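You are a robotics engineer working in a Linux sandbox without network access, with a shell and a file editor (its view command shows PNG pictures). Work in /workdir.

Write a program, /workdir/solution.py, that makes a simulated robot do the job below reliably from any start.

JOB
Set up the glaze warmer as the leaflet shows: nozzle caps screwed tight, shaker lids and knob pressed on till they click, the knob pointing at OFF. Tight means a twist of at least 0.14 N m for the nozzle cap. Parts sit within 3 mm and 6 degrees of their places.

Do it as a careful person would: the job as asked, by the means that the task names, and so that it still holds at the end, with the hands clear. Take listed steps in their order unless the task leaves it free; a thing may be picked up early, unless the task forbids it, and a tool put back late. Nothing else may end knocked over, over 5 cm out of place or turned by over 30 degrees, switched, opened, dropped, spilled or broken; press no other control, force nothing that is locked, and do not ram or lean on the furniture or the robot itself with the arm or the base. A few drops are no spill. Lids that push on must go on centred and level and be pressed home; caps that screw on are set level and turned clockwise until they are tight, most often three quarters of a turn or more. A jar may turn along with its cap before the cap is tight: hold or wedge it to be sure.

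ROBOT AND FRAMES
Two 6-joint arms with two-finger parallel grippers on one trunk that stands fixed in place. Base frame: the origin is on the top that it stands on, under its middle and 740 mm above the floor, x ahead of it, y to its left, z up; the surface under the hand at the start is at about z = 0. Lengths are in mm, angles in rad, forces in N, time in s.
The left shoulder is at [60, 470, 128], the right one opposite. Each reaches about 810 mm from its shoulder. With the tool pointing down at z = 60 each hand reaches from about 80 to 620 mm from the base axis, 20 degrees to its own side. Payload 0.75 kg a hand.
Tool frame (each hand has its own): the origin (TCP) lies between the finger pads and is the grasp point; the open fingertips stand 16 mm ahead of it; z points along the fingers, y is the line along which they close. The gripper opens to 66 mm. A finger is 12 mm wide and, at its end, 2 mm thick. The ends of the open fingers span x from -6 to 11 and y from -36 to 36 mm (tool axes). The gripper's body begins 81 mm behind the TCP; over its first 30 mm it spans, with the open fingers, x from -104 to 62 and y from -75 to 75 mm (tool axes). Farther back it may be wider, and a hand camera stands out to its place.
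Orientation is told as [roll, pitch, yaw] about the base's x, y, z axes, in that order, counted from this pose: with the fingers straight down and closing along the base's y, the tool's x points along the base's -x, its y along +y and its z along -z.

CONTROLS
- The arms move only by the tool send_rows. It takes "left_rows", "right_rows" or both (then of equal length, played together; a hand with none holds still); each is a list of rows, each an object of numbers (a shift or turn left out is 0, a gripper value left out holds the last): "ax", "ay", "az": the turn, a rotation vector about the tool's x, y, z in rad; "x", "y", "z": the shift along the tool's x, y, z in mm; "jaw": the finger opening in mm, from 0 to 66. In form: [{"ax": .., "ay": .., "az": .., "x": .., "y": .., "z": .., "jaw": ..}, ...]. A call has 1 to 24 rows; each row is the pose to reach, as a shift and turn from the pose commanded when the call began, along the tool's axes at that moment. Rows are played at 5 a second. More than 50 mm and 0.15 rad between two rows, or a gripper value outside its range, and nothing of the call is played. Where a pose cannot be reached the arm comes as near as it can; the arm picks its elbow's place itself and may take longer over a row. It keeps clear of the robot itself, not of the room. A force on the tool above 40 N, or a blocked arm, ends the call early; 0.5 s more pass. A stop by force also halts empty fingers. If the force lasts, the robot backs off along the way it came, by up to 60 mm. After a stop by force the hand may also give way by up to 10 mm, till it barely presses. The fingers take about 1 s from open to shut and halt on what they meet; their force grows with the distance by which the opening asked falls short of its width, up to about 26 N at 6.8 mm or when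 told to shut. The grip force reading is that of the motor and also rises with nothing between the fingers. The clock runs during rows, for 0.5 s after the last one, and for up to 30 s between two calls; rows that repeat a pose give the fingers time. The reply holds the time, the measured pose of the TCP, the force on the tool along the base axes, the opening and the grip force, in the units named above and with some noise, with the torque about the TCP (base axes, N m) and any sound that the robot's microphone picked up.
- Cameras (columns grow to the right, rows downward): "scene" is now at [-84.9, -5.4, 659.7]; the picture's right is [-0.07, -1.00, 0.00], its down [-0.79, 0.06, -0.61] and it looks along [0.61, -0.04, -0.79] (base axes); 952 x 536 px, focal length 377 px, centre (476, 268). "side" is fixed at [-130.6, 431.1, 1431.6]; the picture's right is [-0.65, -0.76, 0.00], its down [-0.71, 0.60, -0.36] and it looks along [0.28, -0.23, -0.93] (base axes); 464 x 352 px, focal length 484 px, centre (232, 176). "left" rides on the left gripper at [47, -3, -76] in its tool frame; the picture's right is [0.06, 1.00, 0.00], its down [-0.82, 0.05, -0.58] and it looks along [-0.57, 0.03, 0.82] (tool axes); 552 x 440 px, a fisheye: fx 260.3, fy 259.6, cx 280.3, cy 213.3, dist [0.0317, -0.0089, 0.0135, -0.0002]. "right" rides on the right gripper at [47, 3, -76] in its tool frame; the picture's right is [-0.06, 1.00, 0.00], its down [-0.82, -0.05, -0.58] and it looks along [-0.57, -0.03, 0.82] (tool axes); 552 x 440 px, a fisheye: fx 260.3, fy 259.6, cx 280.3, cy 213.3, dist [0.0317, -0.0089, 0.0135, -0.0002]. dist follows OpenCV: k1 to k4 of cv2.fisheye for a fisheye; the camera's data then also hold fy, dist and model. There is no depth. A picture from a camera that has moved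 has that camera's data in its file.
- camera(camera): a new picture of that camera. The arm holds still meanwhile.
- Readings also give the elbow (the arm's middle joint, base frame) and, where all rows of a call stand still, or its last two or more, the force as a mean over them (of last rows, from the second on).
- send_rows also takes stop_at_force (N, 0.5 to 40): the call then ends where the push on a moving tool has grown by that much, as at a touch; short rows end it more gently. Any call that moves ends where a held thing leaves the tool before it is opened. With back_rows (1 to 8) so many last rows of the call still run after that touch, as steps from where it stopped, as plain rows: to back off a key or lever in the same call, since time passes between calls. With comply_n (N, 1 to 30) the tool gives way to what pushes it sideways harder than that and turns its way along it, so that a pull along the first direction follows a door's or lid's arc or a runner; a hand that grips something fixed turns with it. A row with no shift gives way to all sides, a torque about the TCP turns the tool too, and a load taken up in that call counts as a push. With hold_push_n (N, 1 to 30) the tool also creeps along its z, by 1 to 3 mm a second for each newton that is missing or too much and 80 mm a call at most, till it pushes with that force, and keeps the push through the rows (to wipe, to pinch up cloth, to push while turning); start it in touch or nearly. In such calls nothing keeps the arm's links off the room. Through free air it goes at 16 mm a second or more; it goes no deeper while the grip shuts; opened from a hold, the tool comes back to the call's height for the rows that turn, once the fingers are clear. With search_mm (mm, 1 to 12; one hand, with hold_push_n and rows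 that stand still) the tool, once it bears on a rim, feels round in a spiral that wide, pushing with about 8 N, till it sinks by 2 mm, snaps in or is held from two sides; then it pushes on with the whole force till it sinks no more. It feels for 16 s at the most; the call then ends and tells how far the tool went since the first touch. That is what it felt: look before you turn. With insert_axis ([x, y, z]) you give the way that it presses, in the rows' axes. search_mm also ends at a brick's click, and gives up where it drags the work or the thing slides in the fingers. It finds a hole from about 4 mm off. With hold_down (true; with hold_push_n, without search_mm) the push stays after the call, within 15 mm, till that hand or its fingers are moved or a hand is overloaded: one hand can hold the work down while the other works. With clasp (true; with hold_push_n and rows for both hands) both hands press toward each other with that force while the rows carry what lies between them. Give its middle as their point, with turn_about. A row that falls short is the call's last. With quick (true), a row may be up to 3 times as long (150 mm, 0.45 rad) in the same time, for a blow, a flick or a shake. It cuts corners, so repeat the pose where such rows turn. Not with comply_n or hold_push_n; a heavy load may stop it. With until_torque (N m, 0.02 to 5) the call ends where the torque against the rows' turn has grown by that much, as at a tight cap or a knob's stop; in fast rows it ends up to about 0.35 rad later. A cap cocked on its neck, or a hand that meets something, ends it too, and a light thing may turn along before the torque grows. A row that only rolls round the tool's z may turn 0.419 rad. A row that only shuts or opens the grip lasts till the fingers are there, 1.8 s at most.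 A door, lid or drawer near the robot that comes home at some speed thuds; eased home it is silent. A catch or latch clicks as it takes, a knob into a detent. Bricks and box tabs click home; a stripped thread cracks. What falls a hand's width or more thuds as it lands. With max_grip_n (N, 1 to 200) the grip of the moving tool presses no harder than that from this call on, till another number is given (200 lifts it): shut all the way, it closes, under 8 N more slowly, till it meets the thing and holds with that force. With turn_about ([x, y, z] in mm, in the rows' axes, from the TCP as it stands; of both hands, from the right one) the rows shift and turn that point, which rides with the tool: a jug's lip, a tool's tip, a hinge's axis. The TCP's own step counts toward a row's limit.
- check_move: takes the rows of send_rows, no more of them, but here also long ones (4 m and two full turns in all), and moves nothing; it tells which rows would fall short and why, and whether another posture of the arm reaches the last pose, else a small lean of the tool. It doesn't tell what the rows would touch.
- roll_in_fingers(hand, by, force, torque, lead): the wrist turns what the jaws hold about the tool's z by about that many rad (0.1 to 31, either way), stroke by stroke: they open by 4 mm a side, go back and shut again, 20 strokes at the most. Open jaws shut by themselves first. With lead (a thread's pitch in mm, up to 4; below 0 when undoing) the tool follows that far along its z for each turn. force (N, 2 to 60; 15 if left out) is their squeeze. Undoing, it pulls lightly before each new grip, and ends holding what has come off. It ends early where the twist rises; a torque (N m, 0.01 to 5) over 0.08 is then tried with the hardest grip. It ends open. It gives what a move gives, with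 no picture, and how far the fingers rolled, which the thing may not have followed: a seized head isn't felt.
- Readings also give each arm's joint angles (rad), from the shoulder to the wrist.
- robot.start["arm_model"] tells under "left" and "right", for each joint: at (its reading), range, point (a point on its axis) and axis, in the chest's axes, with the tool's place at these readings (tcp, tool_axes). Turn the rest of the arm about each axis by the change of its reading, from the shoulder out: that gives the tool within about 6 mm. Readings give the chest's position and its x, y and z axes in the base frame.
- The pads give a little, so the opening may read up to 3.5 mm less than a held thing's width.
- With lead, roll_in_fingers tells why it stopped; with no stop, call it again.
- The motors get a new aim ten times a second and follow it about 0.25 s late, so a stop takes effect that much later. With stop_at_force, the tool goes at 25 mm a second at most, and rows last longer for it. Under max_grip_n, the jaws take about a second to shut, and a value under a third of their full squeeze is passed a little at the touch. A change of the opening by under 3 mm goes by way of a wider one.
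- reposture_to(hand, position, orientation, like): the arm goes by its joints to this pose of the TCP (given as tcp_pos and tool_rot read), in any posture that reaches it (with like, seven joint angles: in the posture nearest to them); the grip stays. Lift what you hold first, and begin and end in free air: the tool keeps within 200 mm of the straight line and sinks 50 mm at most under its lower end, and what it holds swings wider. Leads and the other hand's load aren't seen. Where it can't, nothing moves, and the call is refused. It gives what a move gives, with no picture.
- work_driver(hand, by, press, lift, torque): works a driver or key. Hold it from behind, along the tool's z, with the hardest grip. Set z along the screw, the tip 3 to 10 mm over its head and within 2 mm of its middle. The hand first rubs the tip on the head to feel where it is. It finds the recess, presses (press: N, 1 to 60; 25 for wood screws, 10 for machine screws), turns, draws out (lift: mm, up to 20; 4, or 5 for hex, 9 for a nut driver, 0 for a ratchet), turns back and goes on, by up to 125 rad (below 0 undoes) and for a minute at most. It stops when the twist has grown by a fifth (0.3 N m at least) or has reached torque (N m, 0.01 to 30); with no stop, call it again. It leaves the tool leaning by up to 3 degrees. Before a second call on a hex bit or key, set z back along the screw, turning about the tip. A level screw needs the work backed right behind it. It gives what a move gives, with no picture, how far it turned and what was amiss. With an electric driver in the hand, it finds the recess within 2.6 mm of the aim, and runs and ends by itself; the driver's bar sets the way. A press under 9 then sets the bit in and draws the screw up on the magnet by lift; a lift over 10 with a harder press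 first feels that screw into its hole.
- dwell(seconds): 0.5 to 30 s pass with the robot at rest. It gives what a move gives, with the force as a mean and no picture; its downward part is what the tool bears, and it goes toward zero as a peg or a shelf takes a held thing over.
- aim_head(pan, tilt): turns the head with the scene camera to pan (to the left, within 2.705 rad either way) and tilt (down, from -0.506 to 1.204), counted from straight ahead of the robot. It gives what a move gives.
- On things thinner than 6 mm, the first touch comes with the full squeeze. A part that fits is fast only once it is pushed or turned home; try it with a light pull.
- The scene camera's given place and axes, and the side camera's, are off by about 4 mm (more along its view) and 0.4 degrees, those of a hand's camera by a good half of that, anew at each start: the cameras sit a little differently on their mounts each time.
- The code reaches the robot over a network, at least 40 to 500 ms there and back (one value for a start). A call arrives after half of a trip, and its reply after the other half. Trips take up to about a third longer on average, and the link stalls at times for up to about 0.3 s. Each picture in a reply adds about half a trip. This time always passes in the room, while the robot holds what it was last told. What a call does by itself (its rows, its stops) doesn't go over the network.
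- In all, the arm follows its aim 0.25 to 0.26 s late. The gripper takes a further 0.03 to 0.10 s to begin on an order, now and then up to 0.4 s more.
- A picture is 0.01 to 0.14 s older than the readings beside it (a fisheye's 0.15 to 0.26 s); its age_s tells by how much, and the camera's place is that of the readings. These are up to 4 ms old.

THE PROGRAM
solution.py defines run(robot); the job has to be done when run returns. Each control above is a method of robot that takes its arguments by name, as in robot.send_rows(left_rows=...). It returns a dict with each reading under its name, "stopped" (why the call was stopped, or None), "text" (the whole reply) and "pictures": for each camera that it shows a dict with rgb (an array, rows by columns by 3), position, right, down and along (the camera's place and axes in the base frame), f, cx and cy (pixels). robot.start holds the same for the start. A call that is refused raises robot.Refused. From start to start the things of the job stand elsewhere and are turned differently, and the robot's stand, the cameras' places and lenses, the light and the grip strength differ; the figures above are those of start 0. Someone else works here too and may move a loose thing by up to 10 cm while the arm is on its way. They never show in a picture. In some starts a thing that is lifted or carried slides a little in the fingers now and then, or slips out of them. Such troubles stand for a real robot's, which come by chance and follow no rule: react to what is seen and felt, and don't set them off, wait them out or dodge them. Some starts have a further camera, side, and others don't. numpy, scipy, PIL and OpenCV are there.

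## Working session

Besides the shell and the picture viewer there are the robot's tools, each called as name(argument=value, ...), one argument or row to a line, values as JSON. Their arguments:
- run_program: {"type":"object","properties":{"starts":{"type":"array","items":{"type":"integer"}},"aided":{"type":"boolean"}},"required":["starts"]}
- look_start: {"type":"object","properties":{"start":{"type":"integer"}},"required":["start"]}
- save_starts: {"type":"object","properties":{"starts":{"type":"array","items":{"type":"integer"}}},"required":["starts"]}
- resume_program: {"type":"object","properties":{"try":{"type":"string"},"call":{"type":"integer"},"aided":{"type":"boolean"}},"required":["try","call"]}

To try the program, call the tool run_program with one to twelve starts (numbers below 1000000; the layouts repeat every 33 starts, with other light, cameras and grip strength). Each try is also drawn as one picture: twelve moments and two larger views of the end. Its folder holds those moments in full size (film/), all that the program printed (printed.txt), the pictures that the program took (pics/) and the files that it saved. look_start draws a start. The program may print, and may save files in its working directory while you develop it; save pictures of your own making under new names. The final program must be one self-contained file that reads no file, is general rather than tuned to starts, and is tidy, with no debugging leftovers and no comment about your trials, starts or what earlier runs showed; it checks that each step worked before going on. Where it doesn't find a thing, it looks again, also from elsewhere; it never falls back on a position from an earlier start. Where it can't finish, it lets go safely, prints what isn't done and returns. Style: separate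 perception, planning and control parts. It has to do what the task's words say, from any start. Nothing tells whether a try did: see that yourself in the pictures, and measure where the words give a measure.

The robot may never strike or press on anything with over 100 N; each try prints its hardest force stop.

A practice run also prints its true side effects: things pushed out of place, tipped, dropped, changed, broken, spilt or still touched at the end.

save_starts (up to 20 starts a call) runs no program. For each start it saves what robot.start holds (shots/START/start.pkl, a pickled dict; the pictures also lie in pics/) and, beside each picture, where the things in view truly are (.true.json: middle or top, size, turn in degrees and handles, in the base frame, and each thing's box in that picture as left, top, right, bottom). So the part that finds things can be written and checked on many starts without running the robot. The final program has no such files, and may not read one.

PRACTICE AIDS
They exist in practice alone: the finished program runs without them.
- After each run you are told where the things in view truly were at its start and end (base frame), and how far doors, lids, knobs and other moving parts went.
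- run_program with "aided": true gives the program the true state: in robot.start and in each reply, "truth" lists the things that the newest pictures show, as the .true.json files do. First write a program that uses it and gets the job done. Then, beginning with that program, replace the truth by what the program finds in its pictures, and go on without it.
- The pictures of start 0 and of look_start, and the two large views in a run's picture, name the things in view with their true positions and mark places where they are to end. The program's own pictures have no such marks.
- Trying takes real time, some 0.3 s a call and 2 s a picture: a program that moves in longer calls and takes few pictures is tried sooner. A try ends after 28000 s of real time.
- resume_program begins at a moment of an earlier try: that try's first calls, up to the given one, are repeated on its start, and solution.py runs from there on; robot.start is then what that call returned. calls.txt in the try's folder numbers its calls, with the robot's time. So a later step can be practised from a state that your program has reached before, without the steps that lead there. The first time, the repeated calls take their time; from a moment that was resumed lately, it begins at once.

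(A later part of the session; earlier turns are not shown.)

```bash
cd /workdir && sed -n 1,290p src/i_job.py
```

```text
# ======================================================================================
# Control: handling parts under the hand's camera
# ======================================================================================

class Worker:
    """One arm at work: it gets about, and takes, fits, fastens and leaves parts."""
    TIGHT = 0.2             # N m
    THREAD = 4 * np.pi      # rad
    CAP_SQUEEZE = 21        # N

    def __init__(self, arm, eyes):
        self.arm, self.hand, self.eyes, self.world = arm, arm.hand, eyes, eyes.world

    # ---- getting about

    def travel(self, joints, jaw=None):
        path = route(self.world, self.hand, joints, max(self.hand.gap, jaw or 0))
        if path is None:
            raise Setback(f"the {self.hand.name} arm finds no free way")
        #D note(' route', self.hand.name, 'gap %.1f' % Room(self.world, self.hand).all_gaps(path[len(path)//4:1+3*len(path)//4], self.hand.gap).min(), 'top %.0f' % self.hand.chain.forward(path)[:, 2, 3].max())
        self.arm.move(path, jaw=jaw)

    def slide(self, *tools, **options):
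        """Goes through tool poses on straight lines."""
        legs = itertools.pairwise([self.hand.tool, *tools])
        self.arm.move(*(straight(self.hand, start, end)[1:] for start, end in legs), **options)

    def steer(self, tool, pivot, tolerance, tries):
        """Brings the tool to a pose from above, till its point `pivot` is within `tolerance` sideways.
        It settles for a little less with each try."""
        hand, point = self.hand, pose(position=pivot)
        start, goal = (within_reach(hand, shifted(tool, height * Z), pivot) for height in (6, 0))
        for attempt in range(tries):
            miss = twist_between(hand.tool @ point, hand.tool_at(goal) @ point) / (1 + 0.25 * attempt)
            #D note('  steer', miss/UN * (1 + 0.25 * attempt))
            if length(miss[3:5]) < tolerance and abs(miss[5]) < 1.5 and length(miss[:3]) < 1.5 * DEG * tolerance:
                return
            self.arm.run_up(start, goal)

    def lower(self, tool, step):
        """Goes down to a pose in steps of up to so many mm, till something holds the tool up."""
        hand = self.hand
        for joints in straight(hand, hand.tool, tool, step=step)[1:]:
            self.arm.move([joints], speed=8, free=False)
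            if hand.tool[2, 3] - hand.tool_at(joints)[2, 3] > min(0.65 * step, 5):
                return

    def unfold(self):
        """Leaves the starting pose upward and swings out of the head camera's view."""
        waist, *_, wrist = self.hand.joints
        self.arm.move([np.r_[waist, RAISED, wrist], np.r_[0, RAISED, 0], PARKED], jaw=FULL_GAP)

    def park(self):
        if abs(self.hand.joints - PARKED).max() > 0.1:
            self.travel(PARKED)

    def look(self, focus=()):
        self.eyes.look(self.hand, focus)
        if self.world.warmer.support < 0.3:
            raise Setback("the warmer isn't seen where it was")
        for part in focus:
            if part.seated and part.support < 0.35:
                part.seated = False
                raise Setback(f"the {part.kind.name} isn't seen in its place")

    def views(self, targets, distance):
        """Pictures of those of the targets that this arm can get a view of."""
        pictures = []
        for target in targets:
            joints = viewpoint(self.world, self.hand, target, distance)
            if joints is not None:
                with contextlib.suppress(Setback):
                    self.travel(joints, None if self.hand.load else FULL_GAP)
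                    pictures.append(self.eyes.look(self.hand))
        self.park()
        return pictures

    # ---- taking and leaving parts

    def locate(self, part):
        """The part's pose as seen now, which must be near the one expected."""
        expected = part.pose
        self.look([part])
        part.pose = nearest_spin(part.kind, part.pose, expected)
        change = twist_between(expected, part.pose)
        if not part.known or length(change[:3]) > 15 * DEG or length(change[3:]) > 12:
            raise Setback(f"the {part.kind.name} isn't where it was")
        return part.pose

    def take(self, part, grip, force=200):
        room, tool = Room(self.world, self.hand, without=[part]), part.pose @ grip.pose
        self.travel(within_reach(self.hand, stand_off(room, tool, 65)), best_opening(room, tool, grip.width + grip.spare))
        self.slide(self.locate(part) @ grip.pose @ pose(position=-0.5 * Z), speed=20)
        self.steer(self.locate(part) @ grip.pose, PINCH, 1.4, tries=3)
        self.seize(part, grip, force)

    def seize(self, part, grip, force):
        seen = inverse(self.hand.tool) @ part.pose
        self.arm.grip(0, force)
        #D note(' gap', self.hand.gap, grip.width, grip.spare)
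        if not max(grip.width - 5.5, EMPTY_GAP) < self.hand.gap < grip.width + grip.spare + 2.5:
            self.let_go(part, max(grip.width, self.hand.gap))
            raise Setback(f"the fingers missed the {part.kind.name}")
        self.hand.take_hold(part, seen)

    def let_go(self, part, width, widest=FULL_GAP):
        """Opens the fingers round a part and draws them back."""
        room = Room(self.world, self.hand, without=[part])
        self.arm.grip(min(best_opening(room, self.hand.tool, width), max(widest, width + 9)))
        self.hand.load = None
        self.slide(stand_off(room, self.hand.tool, 55), speed=20)

    def bring(self, transfer, height):
        """Carries the load to some height above where it is to be left, and returns that pose."""
        hand, stop = self.hand, transfer.stop
        place = nearest_spin(hand.load.kind, stop.pose if stop.arrival is None else stop.arrival, transfer.release @ hand.hold)
        self.travel(within_reach(hand, shifted(place, height * Z) @ inverse(hand.hold), hand.hold[:3, 3]))
        return place

    def set_down(self, transfer):
        hand, part = self.hand, self.hand.load
        place = self.bring(transfer, 20)
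        self.look()
        self.steer(shifted(place, 9 * Z) @ inverse(hand.hold), hand.hold[:3, 3], 2, tries=1)
        self.lower(shifted(hand.tool, (place[2, 3] - 1 - (hand.tool @ hand.hold)[2, 3]) * Z), 6)
        part.pose = self.world.nearest_rest(part.kind, hand.tool @ hand.hold)
        part.doubt = spread([0.1 * DEG, 0.1 * DEG, 3 * DEG], [3, 3, 0.15])
        self.let_go(part, hand.gap)
        self.look([part])

    # ---- putting parts into their seats

    def watch(self, seat):
        """The load's pose as seen now."""
        hand, before = self.hand, self.hand.seized
        self.look([] if seat.host.kind in (WARMER, INSERT) else [seat.host])
        if hand.load.support < 0.3:
            raise Setback(f"the {seat.kind.name} isn't seen in the fingers")
        if length(twist_between(before, hand.seized)[:3]) > 10 * DEG:
            raise Setback(f"the {seat.kind.name} has slid in the fingers")
        return hand.tool @ hand.hold

    def mount(self, seat, transfer):
        """Puts the load into its seat.  A long part that is partly in goes on from there, at first."""
        like = self.hand.tool @ self.hand.hold
        gates = [gate for gate in seat.gates if seat.kind.squat or seat.tries > 3 or not seat.is_past(gate, like)]
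        if gates == seat.gates:
            like = self.bring(transfer, seat.depth + 25)
        self.watch(seat)
        for gate in gates:
            self.enter(seat, gate, like)
        if seat.kind in PRESSED:
            self.press_home(seat)
        elif seat.kind is not CAP:
            self.sink(seat, like)

    def has_lodged(self, seat):
        """Whether the load has clicked on or is so deep in its seat that it had better be let go than pulled at."""
        hand = self.hand
        deep = not seat.kind.squat and seat.is_past(seat.gates[-1], hand.tool @ hand.hold)
        return deep or self.arm.drives.clicked

    def enter(self, seat, gate, like):
        """Tries the load into an opening, lightly, till it is seen inside.  Each time it aims a little more
        aside, and makes up for how the earlier strokes have strayed; a lid tends to stray outward."""
        hand = self.hand
        strayed = 0.15 * (seat.kind is LID) * unit((seat.pose[:3, 3] - hand.chain.shoulder) * [1, 1, 0])
        for attempt in range(8):
            aside = 0.45 * np.sqrt(attempt) * about(2, 2.4 * attempt)[0] - strayed / (attempt + 0.3)
            aim = np.r_[DEG * np.sin(1.9 * attempt) * Z, aside]
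            for last in (False, True):
                poses = gate.way_in(seat.kind, twisted(seat.nearest(like), aim), hand.chain.shoulder)
                self.steer(poses[0] @ inverse(hand.hold), hand.hold[:3, 3], 0.7 if gate.across else 0.4, 6 if last else 1)
                reached = (hand.tool @ hand.hold)[:3, 3]
                if last:
                    start = pose(poses[0][:3, :3], np.r_[poses[0][:2, 3], reached[2]])
                    #D note('  aimed', twist_between(hand.tool @ hand.hold, poses[0])/UN)
                    self.slide(*(poses[1:] @ inverse(start) @ hand.tool), speed=10 if gate.across else 5, free=False)
                place = self.watch(seat)
            heights = seat.foot_heights(place) - gate.height
            #D note(' PECK', seat.label, attempt, '%.1f %.1f' % (heights.min(), heights.max()))
            if seat.is_past(gate, place) or self.arm.drives.clicked:
                return
            if not gate.across:
                strayed[:2] += np.clip(place[:2, 3] - reached[:2], -1.5, 1.5)
            self.slide(shifted(hand.tool, (8 - heights.min()) * Z), speed=8, free=False)
        raise Setback(f"the {seat.kind.name} doesn't go in")

    def sink(self, seat, like):
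        """Lowers the load to the bottom of its seat.  Where it sticks, it is eased off and aimed deeper."""
        hand = self.hand
        for attempt in range(3):
            if attempt:
                self.slide(shifted(hand.tool, 4 * Z), speed=8, free=False)
            self.lower(shifted(seat.nearest(like), -1.5 * (1 + attempt) * Z) @ inverse(hand.hold), 20)
            if seat.foot_heights(self.watch(seat)).max() < 2 + seat.kind.radius / 50:
                return
        raise Setback(f"the {seat.kind.name} sticks on its way in")

    # ---- fastening

    def press_home(self, seat):
        """Presses the load on, ever harder, till it clicks.  The push is kept, lest the hand pull it off."""
        hand = self.hand
        home = within_reach(hand, shifted(hand.tool, -seat.foot_heights(hand.tool @ hand.hold).mean() * Z))
        for force in (10, 16, 22, 28):
            self.arm.press(home, force)
            #D note(' press', force, self.arm.drives.clicked, seat.foot_heights(hand.tool @ hand.hold).mean().round(1), DEV.last[hand.name + '_force'])
            if self.arm.drives.clicked:
                return
        raise Setback(f"the {seat.label} doesn't click")

    def screw(self, seat, grip):
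        """Turns the held cap clockwise till it has run down its thread and binds under two grips in a row.
        If it binds at the very start, it may be cocked and is turned back first."""
        twists, bound_at = [], -np.inf
        for _ in range(28):
            self.watch(seat)
            path, angle = self.round_cap(seat, 1.5)
            if angle < 0.2:
                self.wind_back(grip, 5.6)
            elif self.binds(seat, path, twists):
                if self.THREAD < seat.turned < bound_at + 1:
                    #D note(' TIGHT %.2f %.2f' % (seat.turned, self.hand.twist))
                    return
                if seat.turned > np.pi:
                    bound_at = seat.turned
                    self.wind_back(grip, 1.5)
                else:
                    path, angle = self.round_cap(seat, -1.5)
                    self.arm.move(path, speed=30, free=False)
                    seat.turned += angle
        raise Setback(f"the {seat.label} doesn't get tight")

    def round_cap(self, seat, angle):
        """Postures that turn the held cap about its bottle's neck, and the angle that they cover."""
        hand, place, cap = self.hand, seat.pose, self.hand.tool @ self.hand.hold
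        upright = shifted(nearest_spin(CAP, place, cap), (cap[2, 3] - place[2, 3]) * Z)
        return turning(hand, upright @ inverse(hand.hold), place[:3, 3], angle, sink=1.4 * max(angle, 0))

    def binds(self, seat, path, twists):
        """Turns along a path in short strokes, till the twist exceeds the earlier ones by a tight cap's."""
        hand, path = self.hand, path[1:]
        while len(path):
            before, (stroke, path) = hand.tool, np.split(path, [2 if seat.turned > self.THREAD - 0.4 else 4])
            self.arm.move(stroke, speed=30, free=False)
            seat.turned -= twist_between(before, hand.tool)[2]
            twists.append(hand.twist)
            #D note(' TURN %.2f %.2f gap %.1f h %.1f' % (seat.turned, hand.twist, hand.gap, seat.foot_heights(hand.tool @ hand.hold).mean()))
            if hand.twist > self.TIGHT + np.clip(np.median(twists), 0.06, 0.15):
                return True
        return False

    def wind_back(self, grip, angle):
        """Opens the fingers, turns the wrist back round the cap, and grips it anew."""
        hand, cap = self.hand, self.hand.load
        cap.pose, cap.doubt, cap.seated = hand.tool @ hand.hold, snug(CAP), True
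        path, _ = turning(hand, shifted(hand.tool, 2 * Z), cap.pose[:3, 3], -angle)
        self.arm.grip(grip.width + 18)
        hand.load = None
        self.arm.move(path)
        like = hand.tool @ inverse(grip.pose)
        self.steer(nearest_spin(CAP, self.locate(cap), like) @ grip.pose, PINCH, 0.9, tries=4)
        self.seize(cap, grip, self.CAP_SQUEEZE)


# ======================================================================================
# The job
# ======================================================================================

class Job:
    """Works through the leaflet's steps."""
    TRIES = 9

    def __init__(self, robot):
        self.world = World(robot.start)
        self.drives = Drives(robot, self.world)
        self.eyes = Eyes(self.drives.call, self.world)
        self.workers = {hand: Worker(arm, self.eyes) for hand, arm in self.drives.arms.items()}
        self.seats = seats_of(self.world)

    def overview(self):
        for worker in self.workers.values():
            worker.park()
        for pan, tilt in ((0.0, 1.02), (0.25, 0.9), (-0.25, 0.9)):
            self.drives.call("aim_head", pan=pan, tilt=tilt)
            picture = self.eyes.overview()
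            if picture:
```

```bash
cd /workdir && sed -n 290,490p src/i_job.py
```

```text
            if picture:
                return picture
        raise Setback("the warmer isn't to be seen")

    def survey(self, scatter=0):
        """Looks over the whole table with all cameras for the parts that are missing or doubtful."""
        pictures = [self.overview()]
        for hand, worker in self.workers.items():
            side = [1, -hand.chain.sense, 1]
            targets = np.r_[carry(self.world.warmer.pose, np.multiply([(-60, 140, 0), (140, 170, 0), (170, 400, 0)], side)),
                            np.multiply([(210, 380, 0)], side)]
            pictures += worker.views(targets + scatter * RANDOM.normal(size=targets.shape) * [1, 1, 0], 330)
        for part in self.world.standing():
            part.known = part.seated or not part.support < 0.68
        self.eyes.search(pictures, self.world.parts)
        #D for p in self.world.parts: note('found', p.kind.name, p.known, p.centre, '%.0f %.2f' % (tilt_of(p.pose)/DEG, p.support))

    def find(self, kind):
        """A loose part of this kind.  If none is known, it is sought where it was last seen, then everywhere."""
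        parts = [part for part in self.world.parts if part.kind is kind and all(seat.part is not part for seat in self.seats)]
        if not any(part.known for part in parts):
            self.world.astray.add(kind)
            place, pictures = parts[0].centre * [1, 1, 0], [self.overview()]
            for hand, worker in self.workers.items():
                if 150 < length(place - hand.chain.shoulder) < 620 and place[0] > 50:
                    pictures += worker.views([place], 280)
            self.eyes.search(pictures, parts, place, 250)
        if not any(part.known for part in parts):
            self.survey(scatter=40)
        part = max(parts, key=lambda part: (self.world.holder(part) is not None, part.known, part.centre[1]))
        if not part.known:
            raise Setback(f"the {kind.name} isn't to be seen")
        return part

    def inspect(self, seat):
        """Looks whether a part that was last seen at a seat sits in it."""
        middle = carry(seat.pose, seat.kind.centre)
        for part, (hand, worker) in itertools.product(self.world.parts, self.workers.items()):
            near = length((part.centre - middle)[:2]) < 25
            if part.kind is seat.kind and near and not (seat.part or self.world.holder(part)):
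                joints = viewpoint(self.world, hand, middle, 170 + seat.kind.radius / 2)
                if joints is not None:
                    self.workers[self.world.other(hand)].park()
                    worker.travel(joints, FULL_GAP)
                    self.confirm(hand, seat, part)

    def confirm(self, hand, seat, part):
        """Gives the seat its part if the hand's camera sees it there.  A tight cap sits as well as its
        bottle does, and a missing one may ride on a bottle that leans and has to be put right first."""
        part.pose, part.known, part.seated = in_place = seat.home, True, True
        tight = seat.kind is CAP and seat.fast
        seat.part = part if tight or self.eyes.confirm(hand, part) else None
        #D note('SEATED' if seat.part else 'NOT SEATED', seat.label)
        doubtful = tight or seat.kind is CAP and seat.part is None
        if doubtful and not (seat.host.seated and self.eyes.confirm(hand, seat.host)):
            seat.part, (part.pose, part.known, part.seated) = None, in_place
            raise Setback(f"the {seat.host.kind.name} doesn't stand upright in its well")

    def fetch(self, part, seat):
        """Has a part in one hand so that it can go to the seat, after what stop-overs that takes."""
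        goal = seat.stop()
        for _ in range(5):
            planner, held = Planner(self.world, part, whim=max(seat.tries - 2, 0)), self.world.holder(part)
            transfer = planner.onward(goal) if held else planner.transfer(goal)
            if transfer is None:
                break
            #D note('PLAN', part.kind.name, transfer.hand.name, 'final' if transfer.stop is goal else transfer.stop.pose[:3, 3], 'cost %.1f' % transfer.cost, 'lean %.0f %.0f' % (180-tilt_of(part.pose @ transfer.grip.pose)/DEG, 180-tilt_of(transfer.release)/DEG), part.centre)
            self.workers[self.world.other(transfer.hand)].park()
            if not held:
                self.workers[transfer.hand].take(part, transfer.grip)
            if transfer.stop is goal:
                return transfer
            self.workers[transfer.hand].set_down(transfer)
            if not part.known:
                raise Setback(f"the {part.kind.name} isn't where it was set down")
        part.known = self.world.holder(part) is not None
        raise Setback(f"there is no way to bring the {part.kind.name}")

    def fill(self, seat):
        transfer = self.fetch(self.find(seat.kind), seat)
        worker = self.workers[transfer.hand]
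        self.drives.clicked, seat.fast, seat.turned = False, False, 0.0
        try:
            worker.mount(seat, transfer)
        except Setback:
            #D note('PRINT in mount', traceback.format_exc().splitlines()[-1][:130])
            if not worker.has_lodged(seat):
                raise
        self.leave(worker, seat)

    def tighten(self, seat):
        hand, grip = screwing_grip(self.world, seat.part)
        if hand is None:
            raise Setback(f"no hand can turn the {seat.label}")
        #D note('PLAN', seat.label, hand.name, 'final', 'cost 0', 'lean %.0f' % (180-tilt_of(grip.pose)/DEG))
        worker = self.workers[hand]
        self.workers[self.world.other(hand)].park()
        worker.take(seat.part, grip, worker.CAP_SQUEEZE)
        try:
            worker.screw(seat, grip)
            seat.fast = True
        finally:
            if hand.load:
                self.leave(worker, seat)

    def leave(self, worker, seat):
        """Lets go of a part in its seat and checks that it sits there."""
        hand, part = worker.hand, worker.hand.load
        if seat.kind is CAP:
            seat.sunk = np.clip(-seat.foot_heights(hand.tool @ hand.hold).mean(), 0, 6)
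        part.pose = seat.home
        # The fingertips have to stay on the knob's skirt: if they slid past its rim, they might pull it off.
        self.persist(functools.partial(worker.let_go, part, hand.gap, 26 if seat.kind is KNOB else FULL_GAP), 3)
        seat.fast |= seat.kind in PRESSED and self.drives.clicked
        self.confirm(hand, seat, part)
        if seat.part is None:
            raise Setback(f"the {seat.label} doesn't sit in its place")

    def complete(self, seat):
        """Takes a seat from whatever state it is in to done."""
        if self.world.warmer.support < 0.3:
            self.survey()
        self.put_down_loads(keep=seat.kind if seat.tries % 4 else None)
        self.inspect(seat)
        if seat.part and seat.kind in PRESSED and not seat.fast:
            seat.part.seated, seat.part = False, None
        if seat.part is None:
            self.fill(seat)
        if seat.kind is CAP and not seat.fast:
            self.tighten(seat)

    def put_down_loads(self, keep=None):
        """Sets down what the hands hold, but for a part of the kind `keep` that is well seen."""
        for hand, worker in self.workers.items():
            if hand.load and (hand.load.kind is not keep or hand.load.support < 0.3):
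                transfer = Planner(self.world, hand.load).onward()
                if transfer is None:
                    raise Setback(f"there is no place for the {hand.load.kind.name}")
                self.workers[self.world.other(hand)].park()
                worker.set_down(transfer)

    def take_stock(self):
        """After a setback: what has left the fingers is missing, and what has left its seat is loose."""
        for hand in self.workers:
            part = hand.load
            if part and hand.gap < EMPTY_GAP:
                part.pose, part.known, hand.load = hand.tool @ hand.hold, False, None
        for seat in self.seats:
            if seat.part and not seat.part.seated:
                seat.part = None

    def persist(self, step, tries=1):
        """Takes a step, again after each setback, and tells whether it got through."""
        for _ in range(tries):
            try:
                step()
                return True
            except Setback as setback:
                print(str(setback)[:110])
                self.take_stock()
        return False

    def next_seat(self):
        """The first seat in the leaflet's order that is still to be done and can be, or None."""
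        return next((seat for seat in self.seats if not seat.done and seat.tries < self.TRIES
                     #D and wanted(seat)
                     and (seat.host is self.world.warmer or seat.host.seated)), None)

    def work(self):
        for seat in iter(self.next_seat, None):
            seat.tries += 1
            self.persist(functools.partial(self.complete, seat))

    def review(self):
        """Looks once more at each of the topmost parts, now that the work round it is done."""
        for seat in self.seats[:-1]:
            if seat.done and all(other.host is not seat.part for other in self.seats):
                seat.part, seat.tries = None, 0
                self.work()

    def run(self):
        for worker in self.workers.values():
            self.persist(worker.unfold, 2)
        if self.persist(self.survey, 2):
            self.work()
            self.review()
        self.persist(self.put_down_loads, 3)
        for worker in self.workers.values():
            self.persist(worker.park, 3)
        undone = [seat.label for seat in self.seats if not seat.done]
        print("Not done: " + ", ".join(undone) if undone else "The glaze warmer is set up.")


def run(robot):
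    Job(robot).run()
```

```bash
cd /workdir && cat src/d_world.py
```

```text
# ======================================================================================
# Perception: what is known of the hands and of the table
# ======================================================================================

class Drift:
    """How far a tool truly lies from where its motors read it, as a twist that varies smoothly with
    the joint angles: a Gaussian process that learns from the hand's pictures."""
    FRAMES = ((1.2 * DEG, 3), (1.8 * DEG, 4), (1.5 * DEG, 2), (1.2 * DEG, 1.5))
    RIPPLES = ((0.9, 0.8 * DEG, 4.0), (0.15, 0.12 * DEG, 0.6))
    WEIGHTS = np.array([0.7, 1, 1, 1, 1, 0.35])
    MEMORY = 70

    def __init__(self, chain):
        self.chain = chain
        self.joints, self.rows, self.values = np.zeros((0, 6)), np.zeros((0, 6, 6)), np.zeros((0, 6))
        self.pulls, self.steady, self.precision = np.zeros((0, 6)), np.zeros(6 * len(self.FRAMES)), np.zeros((0, 0))
        self.latest = np.zeros(6)

    def _basis(self, joints):
        """Twists that are constant in the base, the turret, the wrist and the tool."""
        tool = self.chain.forward(joints)[..., :3, :3]
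        frames = (np.eye(3), about(2, self.chain.sense * joints[..., 0]),
                  tool @ about(2, -self.chain.sense * joints[..., 5]), tool)
        basis = np.zeros(joints.shape + (6 * len(frames),))
        for k, (frame, (turns, shifts)) in enumerate(zip(frames, self.FRAMES)):
            basis[..., :3, 6 * k:6 * k + 3], basis[..., 3:, 6 * k + 3:6 * k + 6] = turns * frame, shifts * frame
        return basis

    def _ripples(self, first, second):
        square = cdist(first * self.WEIGHTS, second * self.WEIGHTS, "sqeuclidean")
        return [(np.exp(-0.5 * square / width ** 2), spread(turns, shifts)) for width, turns, shifts in self.RIPPLES]

    def _covariance(self, first, second):
        steady = self._basis(first).reshape(-1, len(self.steady)) @ self._basis(second).reshape(-1, len(self.steady)).T
        return steady + sum(np.kron(near, size) for near, size in self._ripples(first, second))

    def _noise(self, joints):
        jacobian = 0.0005 * self.chain.jacobian(joints)
        return jacobian @ jacobian.T + spread(0.02 * DEG, 0.1)

    def at(self, joints):
        flat = joints.reshape(-1, 6)
        ripple = sum(near @ self.pulls @ size for near, size in self._ripples(flat, self.joints))
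        nearness = np.exp(-0.5 * cdist(flat, self.joints[-1:], "sqeuclidean") / 0.4 ** 2).sum(1, keepdims=True)
        return (self._basis(flat) @ self.steady + ripple + nearness * self.latest).reshape(joints.shape)

    def doubt(self, joints):
        link = self._covariance(joints[None], self.joints)
        return self._covariance(joints[None], joints[None]) + self._noise(joints) - link @ self.precision @ link.T

    def learn(self, joints, before, after):
        """Takes in what a picture added: `before` and `after` are the twist's mean and covariance."""
        scale = np.r_[[DEG] * 3, 1, 1, 1]
        old, new = (np.linalg.inv(doubt / np.outer(scale, scale)) for _, doubt in (before, after))
        gains, axes = np.linalg.eigh(new - old)
        gains = np.sqrt(np.maximum(gains, 1e-4))
        rows = gains[:, None] * axes.T / scale
        value = rows @ before[0] + np.where(gains > 0.02, axes.T @ new @ ((after[0] - before[0]) / scale) / gains, 0)
        keep = np.flatnonzero((length((self.joints - joints) * self.WEIGHTS) > 0.02)
                              | (length(self.rows[:, :, 3:]).sum(1) > 3 * length(rows[:, 3:]).sum()))
        if len(keep) >= self.MEMORY:
            apart = cdist(self.joints[keep], self.joints[keep]) + 9 * np.tri(len(keep))
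            keep = np.delete(keep, apart[:-8].min(1).argmin())
        self.joints, self.rows, self.values = (np.r_[known[keep], [fresh]] for known, fresh in
                                               ((self.joints, joints), (self.rows, rows), (self.values, value)))
        rows = block_diag(*self.rows)
        prior = self._covariance(self.joints, self.joints) + block_diag(*map(self._noise, self.joints))
        gain = np.linalg.solve(rows @ prior @ rows.T + np.eye(len(rows)), rows).T
        self.precision, self.pulls = gain @ rows, (gain @ self.values.ravel()).reshape(-1, 6)
        self.steady = np.einsum("nij,ni->j", self._basis(self.joints), self.pulls)
        self.latest = self.latest + after[0] - self.at(joints)


def box_points(box, pitch):
    """Points on the surface of a box (x0, x1, y0, y1, z0, z1)."""
    ends = np.reshape(box[:6], (3, 2))
    points = lattice(*(np.linspace(a, b, int(np.ceil((b - a) / pitch)) + 1) for a, b in ends))
    return points[((points == ends[:, 0]) | (points == ends[:, 1])).any(1)]


class Hand:
    """An arm as it is read and as it truly stands, and what it holds.  `hold` is the load's pose in
    the tool's frame as last seen, `seized` the one in which it was gripped or to which it has slid."""
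    LINK_RADII = np.repeat([40, 38, 44], [8, 8, 3])

    def __init__(self, name, start):
        self.name = name
        self.chain = Chain(np.add(start["chest position"], start["arm_model"][name]["point"][1]))
        self.drift = Drift(self.chain)
        self.load, self.hold, self.seized = None, np.eye(4), np.eye(4)
        self.read(start)
        self.mount = self.told_mount = inverse(self.chain.forward(self.joints)) @ camera_pose(start["pictures"][name])

    def read(self, reply):
        """Takes in a reply's readings; the tool's pose sharpens the coarse joint angles."""
        roll, pitch, yaw = reply[f"{self.name}_tool_rot"]
        reading = pose(about(2, yaw) @ about(1, pitch) @ about(0, roll) @ DOWN, reply[f"{self.name}_tcp_pos"])
        joints = np.delete(reply[f"{self.name}_joint angles"], 2)
        weights = np.repeat([1 / 0.0004, 1 / 0.12], 3)
        rows = self.chain.jacobian(joints) * weights[:, None]
        miss = twist_between(self.chain.forward(joints), reading) * weights
        self.joints = joints + np.linalg.solve(rows.T @ rows + np.eye(6) / 0.001 ** 2, rows.T @ miss)
        self.gap = reply[f"{self.name}_finger_gap"]
        self.twist = -reading[:3, 2] @ reply[f"{self.name}_torque"]

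    def take_hold(self, part, seen):
        """Notes that the fingers hold a part at about the pose `seen`; they square it to their pads."""
        holds = [nearest_spin(part.kind, inverse(grip.pose), seen) for grip in part.kind.grips]
        moves = [twist_between(pose(position=PINCH), seen @ inverse(hold) @ pose(position=PINCH)) for hold in holds]
        best = np.argmin(length(moves * np.repeat([60, 1], 3)))
        hold = shifted(turned_about(holds[best], moves[best][1] * Y, PINCH), moves[best][3:] * [1, 0, 1])
        self.load, self.hold, self.seized, part.seated = part, hold, hold.copy(), False

    def tool_at(self, joints):
        return twisted(self.chain.forward(joints), self.drift.at(joints))

    @property
    def tool(self):
        return self.tool_at(self.joints)

    def joints_for(self, tools, rounds=3):
        """The joint readings at which the tool truly has these poses."""
        joints = self.chain.solve(tools)
        for _ in range(rounds):
            joints = self.chain.solve(twisted(tools, -self.drift.at(np.maximum(joints, self.chain.LOW))))
        return joints

    def link_balls(self, joints):
        """Middles of the balls, of LINK_RADII, that enclose the arm up to the gripper's motor."""
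        tool, axes, places = self.chain.links(joints)
        shoulder, elbow, wrist = (places[..., k, None, :] for k in (1, 2, 3))
        upper = elbow - shoulder
        crank = 0.96 * upper - 0.19 * cross(axes[..., 1, None, :], upper)
        shares = np.linspace(0, 1, 8)[:, None]
        return np.concatenate([shoulder + (0.1 + 0.9 * shares) * crank, elbow + shares * (wrist - elbow),
                               wrist + shares[1:4] * 105 * tool[..., None, :3, 2]], axis=-2)


class Thing(Body):
    """One of the things on the table.  It is `known` once it has been seen, until it is missed."""

    def __init__(self, kind, place=None):
        super().__init__(kind.solids, np.eye(4) if place is None else place)
        self.kind, self.known, self.seated, self.support = kind, place is not None, False, np.nan

    @property
    def centre(self):
        return carry(self.pose, self.kind.centre)


class World:
    """The warmer, the things round it and the two hands.  The kinds that are `astray` have been lost before."""

    def __init__(self, start):
        self.hands = [Hand(name, start) for name in ("left", "right")]
        self.warmer, self.leaflet = Thing(WARMER), Thing(LEAFLET)
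        self.parts = [Thing(kind) for kind in (INSERT, PLATE, *BOTTLES, *SHAKERS, KNOB, THERMOMETER, *[CAP, LID] * 3)]
        self.astray = set()
        self.robot = Body([lathe([(radius, 0, UNKNOWN), (radius, top, UNKNOWN), (0, top, UNKNOWN)], (x, y, 0), 3, 500)
                           for x, y, radius, top in ROBOT_POSTS], np.eye(4))

    def other(self, hand):
        return self.hands[1 - self.hands.index(hand)]

    def holder(self, part):
        return next((hand for hand in self.hands if hand.load is part), None)

    def standing(self):
        """The parts whose place is known and that no hand holds."""
        return [part for part in self.parts if part.known and not self.holder(part)]

    def scenery(self):
        return [thing for thing in (self.warmer, self.leaflet) if thing.known] + self.standing() + [self.robot]

    def ground(self, points):
        """The height of whatever would bear a thing at these points."""
        height = np.zeros(points.shape[:-1])
        if self.warmer.known:
            local = carry(inverse(self.warmer.pose), points)
            for box in WARMER.bounds[:GROUND_BOXES]:
                height[footprint_distance(local, box) < 0] = box[5]
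        return height

    def lowered(self, kind, poses):
        """The poses, moved up or down till the thing touches the ground."""
        points = carry(poses, kind.outside)
        return shifted(poses, (self.ground(points) - points[..., 2]).max(-1)[..., None] * Z)

    def rests(self, kind):
        """The ways in which such a thing may lie.  One that has gone astray may have landed on its head."""
        return kind.rests + [DOWN] * (kind.flat_topped and kind in self.astray)

    def confine(self, shaker):
        """Keeps a seated shaker upright and within the play of its ring."""
        ring = self.warmer.pose @ pose(position=RINGS[SHAKERS.index(shaker.kind)])
        offset = carry(shaker.pose, SHAKER_MOUTH) - carry(ring, SHAKER_MOUTH)
        shaker.pose = shifted(nearest_spin(shaker.kind, ring, shaker.pose), offset / max(length(offset) / RING_PLAY, 1))

    def nearest_rest(self, kind, place):
        """The pose nearest to this one in which the thing lies flat."""
        up = place[2, :3]
        spins = about(2, [-heading(-up)]) if kind.folds == ROUND else kind.spins[:, :3, :3]
        ups = np.array([(rest @ spin)[2] for rest in self.rests(kind) for spin in spins])
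        level = turned_about(place, swing(place[:3, :3] @ ups[(ups @ up).argmax()], Z), carry(place, kind.centre))
        return self.lowered(kind, level)
```

```bash
cd /workdir && cat src/f_eyes.py
```

```text
# ======================================================================================
# Perception: taking pictures and keeping the world up to date
# ======================================================================================

SEARCH_ORDER = [[INSERT], [PLATE], BOTTLES, SHAKERS, [LID, CAP], [KNOB], [THERMOMETER]]
STANDARDS = (0.68, 0.66, 0.6, 0.55, 0.47)
# How far a load may be from where it was gripped, about the pinch: if it sits firm, and if it slides.
FIRM = spread([0.8 * DEG, 0.7 * DEG, 0.25 * DEG], [0.6, 0.3, 0.6])
SLIDE = spread([2 * DEG, 10 * DEG, 0.5 * DEG], [4, 0.5, 5])


def snug(kind):
    """How far a part may be from the middle of its seat when it sits in it."""
    return spread([0.3 / kind.radius, 0.3 / kind.radius, 2 / kind.radius], [0.8, 0.8, 0.6 if kind.squat else 0.2])


def blot(picture, points, margin):
    """Marks the convex shape round some points as unusable in a picture."""
    if (((points - picture.eye) @ picture.pose[:3, 2]) > 1).all() or picture.lens is not None:
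        mask = np.zeros(picture.valid.shape, np.uint8)
        outline = cv2.convexHull(np.clip(picture.project(points), -3000, 3000).astype(np.int32))
        cv2.fillConvexPoly(mask, outline, 1)
        cv2.polylines(mask, [outline], True, 1, 2 * margin + 1)
        picture.valid &= mask == 0


def blot_arm(picture, hand, own):
    """Marks what an arm hides as unusable; `own` tells that the picture is from its own camera."""
    tool = picture.pose @ inverse(hand.mount) if own else hand.tool
    ahead = own or unit(tool[:3, 3] - picture.eye) @ picture.pose[:3, 2] > 0.2
    for side, piece in itertools.product((-1, 1), FINGER_SOLIDS if ahead else ()):
        points = np.r_[piece.corners, piece.points]
        blot(picture, carry(tool, (points + Y * hand.gap / 2) * [1, side, 1]), 4 if own else 10)
    for box in GRIPPER_BOXES if ahead and not own else ():
        blot(picture, carry(tool, box_points(box, 200)), 10)
    mask = np.zeros(picture.valid.shape, np.uint8)
    mask[GRIPPER_ROW:] = own
    for middle, radius in zip(hand.link_balls(hand.joints)[:12 if own else None], hand.LINK_RADII):
        if unit(middle - picture.eye) @ picture.pose[:3, 2] > 0.3:
            outline = picture.project(middle + radius * unit(box_points((-1, 1) * 3, 1)))
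            cv2.fillConvexPoly(mask, cv2.convexHull(np.clip(outline, -3000, 3000).astype(np.int32)), 1)
    picture.valid &= mask == 0


def calibrate_mount(hand, pictures):
    """Finds where a hand's camera truly sits from the dark outlines of the fingers.  `pictures` are
    pairs of a picture and the gap between the fingers."""
    shares = np.linspace(0, 1, 8)[:, None, None]
    lines = (FINGER_LINES[:, 0] + shares * (FINGER_LINES[:, 1] - FINGER_LINES[:, 0])).reshape(-1, 3)
    along = np.tile(unit(FINGER_LINES[:, 1] - FINGER_LINES[:, 0]), (len(shares), 1))
    deviations = np.repeat([0.22 * DEG, 2.0], 3)

    def traced(error, shift=0.0):
        back = inverse(twisted(hand.told_mount, error * deviations))
        return np.array([[picture.project(carry(picture.pose @ back, (lines + shift * along + Y * gap / 2) * [1, side, 1]))
                          for side in (-1, 1)] for picture, gap in pictures])

    error = np.zeros(6)
    for reach in (18, 10, 5, 3):
        pixels = traced(error)
        outward = unit(traced(error, 0.1) - pixels)[..., ::-1] * [[[1, -1]], [[-1, 1]]]
        steps = np.arange(-reach, reach + 0.1, 0.25)
        grey = np.array([sample(picture.contrast[..., 0].copy(), rows.reshape(-1, len(steps), 2)) - 30 for (picture, _), rows
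                         in zip(pictures, pixels[..., None, :] + steps[:, None] * outward[..., None, :])])
        rise = ((grey[..., 14:] - grey[..., 8:-6]) * (grey[..., :-14] < 70)).reshape(pixels.shape[:-1] + (-1,))
        edges = pixels + steps[11:-3][rise.argmax(-1)][..., None] * outward
        outward *= (rise.max(-1) > 15)[..., None]
        error = least_squares(lambda guess: np.r_[((traced(guess) - edges) * outward).sum(-1).ravel(), 0.7 * guess],
                              error, loss="soft_l1", f_scale=0.7, max_nfev=15).x
    hand.mount = twisted(hand.told_mount, error * deviations)


class Eyes:
    """Takes pictures and keeps the world in step with them."""

    def __init__(self, call, world):
        self.call, self.world = call, world

    def _take(self, camera):
        return Picture(self.call("camera", camera=camera)["pictures"][camera])

    def _in_view(self, picture, things, share=0.3):
        return [thing for thing in things
                if picture.shows(picture.project(carry(thing.pose, thing.kind.outside))).mean() > share]

    def overview(self):
        """A picture from the head, aligned with the warmer; None if the warmer isn't found.  If the
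        warmer has been moved, the parts in it go along and the others have to be sought again."""
        world, picture = self.world, self._take("scene")
        told, before, known = picture.pose, world.warmer.pose, world.warmer.known
        for hand in world.hands:
            blot_arm(picture, hand, own=False)
        if known:
            fit([(picture, world.warmer)], [picture], world.scenery(), (4, 2.5, 1.5, 1))
            if Contour(picture, world.warmer, world.scenery()).support() > 0.5:
                return picture
        picture.pose, picture.doubt = told, CAMERA_DOUBT
        if not find_warmer(world, picture):
            world.warmer.pose, world.warmer.known = before, known
            return None
        for part in world.standing():
            part.pose, part.known = world.warmer.pose @ inverse(before) @ part.pose, part.seated
        return picture

    def confirm(self, hand, part):
        """Whether a part is seen to sit where it has been seated, and not better if it is taken to be
        shifted or to lean.  If it doesn't sit there, it is sought round there."""
        place, part.doubt = part.pose, snug(part.kind)
        picture, scenery = self.look(hand, [part]), self.world.scenery()
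        settled, starts, fits = (part.pose, part.doubt), [part.pose], []
        if part.support < 0.72:
            starts += [turned_about(place, 7 * DEG * axis, part.centre) for axis in about(2, np.arange(6) * np.pi / 3)[:, 0]]
        for start in starts:
            part.pose, part.doubt = start, spread(5 * DEG, 4)
            fit([(picture, part)], [part], scenery, (5, 3, 2, 1.3, 1))
            fits.append((np.nan_to_num(self._support(picture, part, scenery)), part.pose, part.doubt))
        loose, part.pose, part.doubt = max(fits, key=lambda result: result[0])
        miss = twist_between(nearest_spin(part.kind, place, part.pose), part.pose)
        #D note(' confirm', part.kind.name, '%.2f %.2f' % (part.support, loose), twist_between(place, settled[0])/UN, miss/UN)
        leans, astray = length(miss[:3]) > 4 * DEG, length(miss[3:]) > 3.5
        margin = 0.05 if leans and part.kind in BOTTLES else 0.12
        if part.support < 0.5 or loose > part.support + margin and (leans or astray):
            part.seated, part.known = False, loose > 0.6
            self.search([picture], [part], part.centre, 130)
        else:
            part.pose, part.doubt = settled
        return part.seated

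    def look(self, hand, focus=()):
        """A picture from a hand.  It corrects the hand's pose, its load's, and those of the `focus` things.
        If little is where it should be, a second picture is taken and the hand is trusted less."""
        for leeway in (1, 2.5):
            picture = self._take(hand.name)
            if hand.mount is hand.told_mount:
                calibrate_mount(hand, [(picture, hand.gap)])
            picture.pose = hand.tool @ hand.mount
            for arm in self.world.hands:
                blot_arm(picture, arm, own=arm is hand)
            if hand.load:
                self._follow_load(hand, picture)
            missed = self._follow_hand(hand, picture, focus, leeway)
            if missed is not None:
                break
        for part in self.world.standing():
            if part in missed and not part.seated:
                part.known = False
                self.search([picture], [part], part.centre, 130)
                #D note('   MISSED', part.kind.name, 'refound' if part.known else 'lost', part.centre, 'focus' if part in focus else '')
                part.known |= part not in focus
            if part in focus and part.kind.folds == 1 and not part.seated:
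                self._try_reversed(picture, part)
            if part.seated and part.kind in SHAKERS:
                self.world.confine(part)
        return picture

    def _try_reversed(self, picture, part):
        """Turns a nearly symmetric part end for end if it fits the picture better that way."""
        scenery, straight_on = self.world.scenery(), (part.pose, part.doubt)
        support = self._support(picture, part, scenery)
        part.pose, part.doubt = part.pose @ pose(about(2, np.pi)), part.doubt + spread([0, 0, 3 * DEG], [1.5, 1.5, 0])
        fit([(picture, part)], [part], scenery, (3, 2, 1.3, 1))
        #D note('   reversed', part.kind.name, '%.2f %.2f' % (support, self._support(picture, part, scenery)))
        if not self._support(picture, part, scenery) > support + 0.02:
            part.pose, part.doubt = straight_on

    def _follow_load(self, hand, picture):
        """Fits the load where it was gripped; if it fits clearly better elsewhere, it has slid."""
        tool, load, scenery = hand.tool, hand.load, self.world.scenery()
        axes = block_diag(tool[:3, :3], tool[:3, :3])

        def doubt_at(point, doubt):
            arm = lever(point - carry(tool, PINCH)) @ axes
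            return arm @ doubt @ arm.T

        def fitted(start, doubt, blurs):
            load.pose, load.doubt = start, doubt_at(start[:3, 3], doubt)
            fit([(picture, load)], [load], scenery, blurs)
            return Contour(picture, load, scenery).support(), inverse(tool) @ load.pose

        load.pose = expected = tool @ hand.seized
        twist = best_twist(picture, [load], scenery, doubt_at(picture.eye, SLIDE))
        slid = [fitted(start, SLIDE / 3, (4, 2.5, 1.5, 1))
                for start in (expected, picture.pose @ inverse(twisted(picture.pose, twist)) @ expected)]
        load.support, hand.hold = fitted(tool @ hand.seized, FIRM, (2.5, 1.5, 1))
        if max(support for support, _ in slid) < 0.6 > load.support:
            slid += [fitted(turned_about(expected, angle * DEG * tool[:3, 1], carry(tool, PINCH)), SLIDE / 2, (7, 4, 2.5, 1.5, 1))
                     for angle in (-80, -60, -45, -30, -15, 15, 30, 45, 60, 80)]
        support, hold = max(slid, key=lambda result: result[0])
        #D note('   load %.2f' % load.support, twist_between(hand.seized, hand.hold)/UN, '%.2f' % support, twist_between(hand.seized, hold)/UN)
        margin = min(0.05 + 0.25 * length(twist_between(hand.seized, hold)[:3]), 0.13) if support > 0.66 else 0.2
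        if support > load.support + margin:
            hand.take_hold(load, hold)
            load.support, hand.hold = support, hold
        load.pose = tool @ hand.hold
        for box in load.kind.bounds:
            points = np.vstack([solid.points for solid in load.solids])
            blot(picture, carry(load.pose, points[box_distance(points, box) < 0.5]), 3)

    def _follow_hand(self, hand, picture, focus, leeway):
        """Fits the camera to the warmer and the nearest parts, and returns those that aren't there.
        Without extra `leeway` for the hand's pose, a poor fit is dropped and None is returned."""
        world, told, scenery = self.world, picture.pose, self.world.scenery()
        before = hand.drift.at(hand.joints), leeway ** 2 * (2 * hand.drift.doubt(hand.joints) + spread(0.1 * DEG, 0.5 * leeway))
        arm = lever(picture.eye - hand.tool[:3, 3])
        doubt = arm @ before[1] @ arm.T
        # Little but glare shows of the insert once it sits in the warmer.
        plain = [part for part in world.standing() if part in focus or not (part.seated and part.kind is INSERT)]
        marks = sorted(self._in_view(picture, plain, 0.15),
                       key=lambda part: (part not in focus, length(part.centre - picture.eye)))[:7]
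        priors = {part: (part.pose, part.doubt + (spread(0.1 * DEG, 0.12) if part.seated else spread([0, 0, DEG], [1, 1, 0])))
                  for part in marks}
        # A part that is to be gripped has to show clearly, or nearly as clearly as it did before.
        needed = {part: 0.4 if part.seated or part not in focus else 0.47 if 0.6 < part.support < 0.8 else 0.56 for part in marks}
        start = twisted(told, best_twist(picture, [world.warmer, *marks], scenery, doubt + spread(0, 1)))
        while True:
            picture.pose, picture.doubt = start, doubt
            fit([(picture, thing) for thing in (world.warmer, *marks)], [picture, *self._reset(marks, priors)],
                scenery, (3.5, 2, 1.3, 1), means={picture: told})
            for thing in (world.warmer, *marks):
                thing.support = self._support(picture, thing, scenery)
            #D note('   look', hand.name[0], twist_between(told, picture.pose)/UN, 'sd', np.sqrt(np.diag(picture.doubt))/UN, ' '.join(f'{p.kind.name[:4]}{p.support:.2f}' for p in (world.warmer, *marks)), 'AGAIN' if leeway > 1 else '')
            if leeway == 1 and np.nansum([thing.support - 0.55 for thing in (world.warmer, *marks)]) < 0:
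                self._reset(marks, priors)
                return None
            absent = [part for part in marks if part.support < needed[part]]
            if not absent:
                break
            marks = [part for part in marks if part not in self._reset(absent, priors)]
        back = np.linalg.inv(arm)
        after = twist_between(hand.chain.forward(hand.joints), picture.pose @ inverse(hand.mount)), back @ picture.doubt @ back.T
        if not world.warmer.support < 0.4:
            hand.drift.learn(hand.joints, before, after)
        return [part for part in (*self._in_view(picture, priors, 0.6), *focus) if part not in marks]

    @staticmethod
    def _reset(parts, priors):
        for part in parts:
            part.pose, part.doubt = priors[part]
        return parts

    @staticmethod
    def _support(picture, thing, scenery):
        """The share of a thing's contour that lies on edges; NaN if too little of it is in view."""
        contour = Contour(picture, thing, scenery)
        return contour.support(1.5) if contour.extent.sum() > (400 if thing.kind is WARMER else 60) else np.nan

    def search(self, pictures, parts, near=(0, 0, 0), within=np.inf):
        """Looks for missing parts in pictures: the large and plain ones first, and ever less strictly."""
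        world = self.world
        bodies = world.scenery() + [Body([TABLE_TOP], world.warmer.pose)]
        search = Search(world, [Evidence(picture, bodies) for picture in pictures])
        for standard, group in itertools.product(STANDARDS, SEARCH_ORDER):
            search.find([part for part in parts if part.kind in group], standard, near, within)
        return search
```

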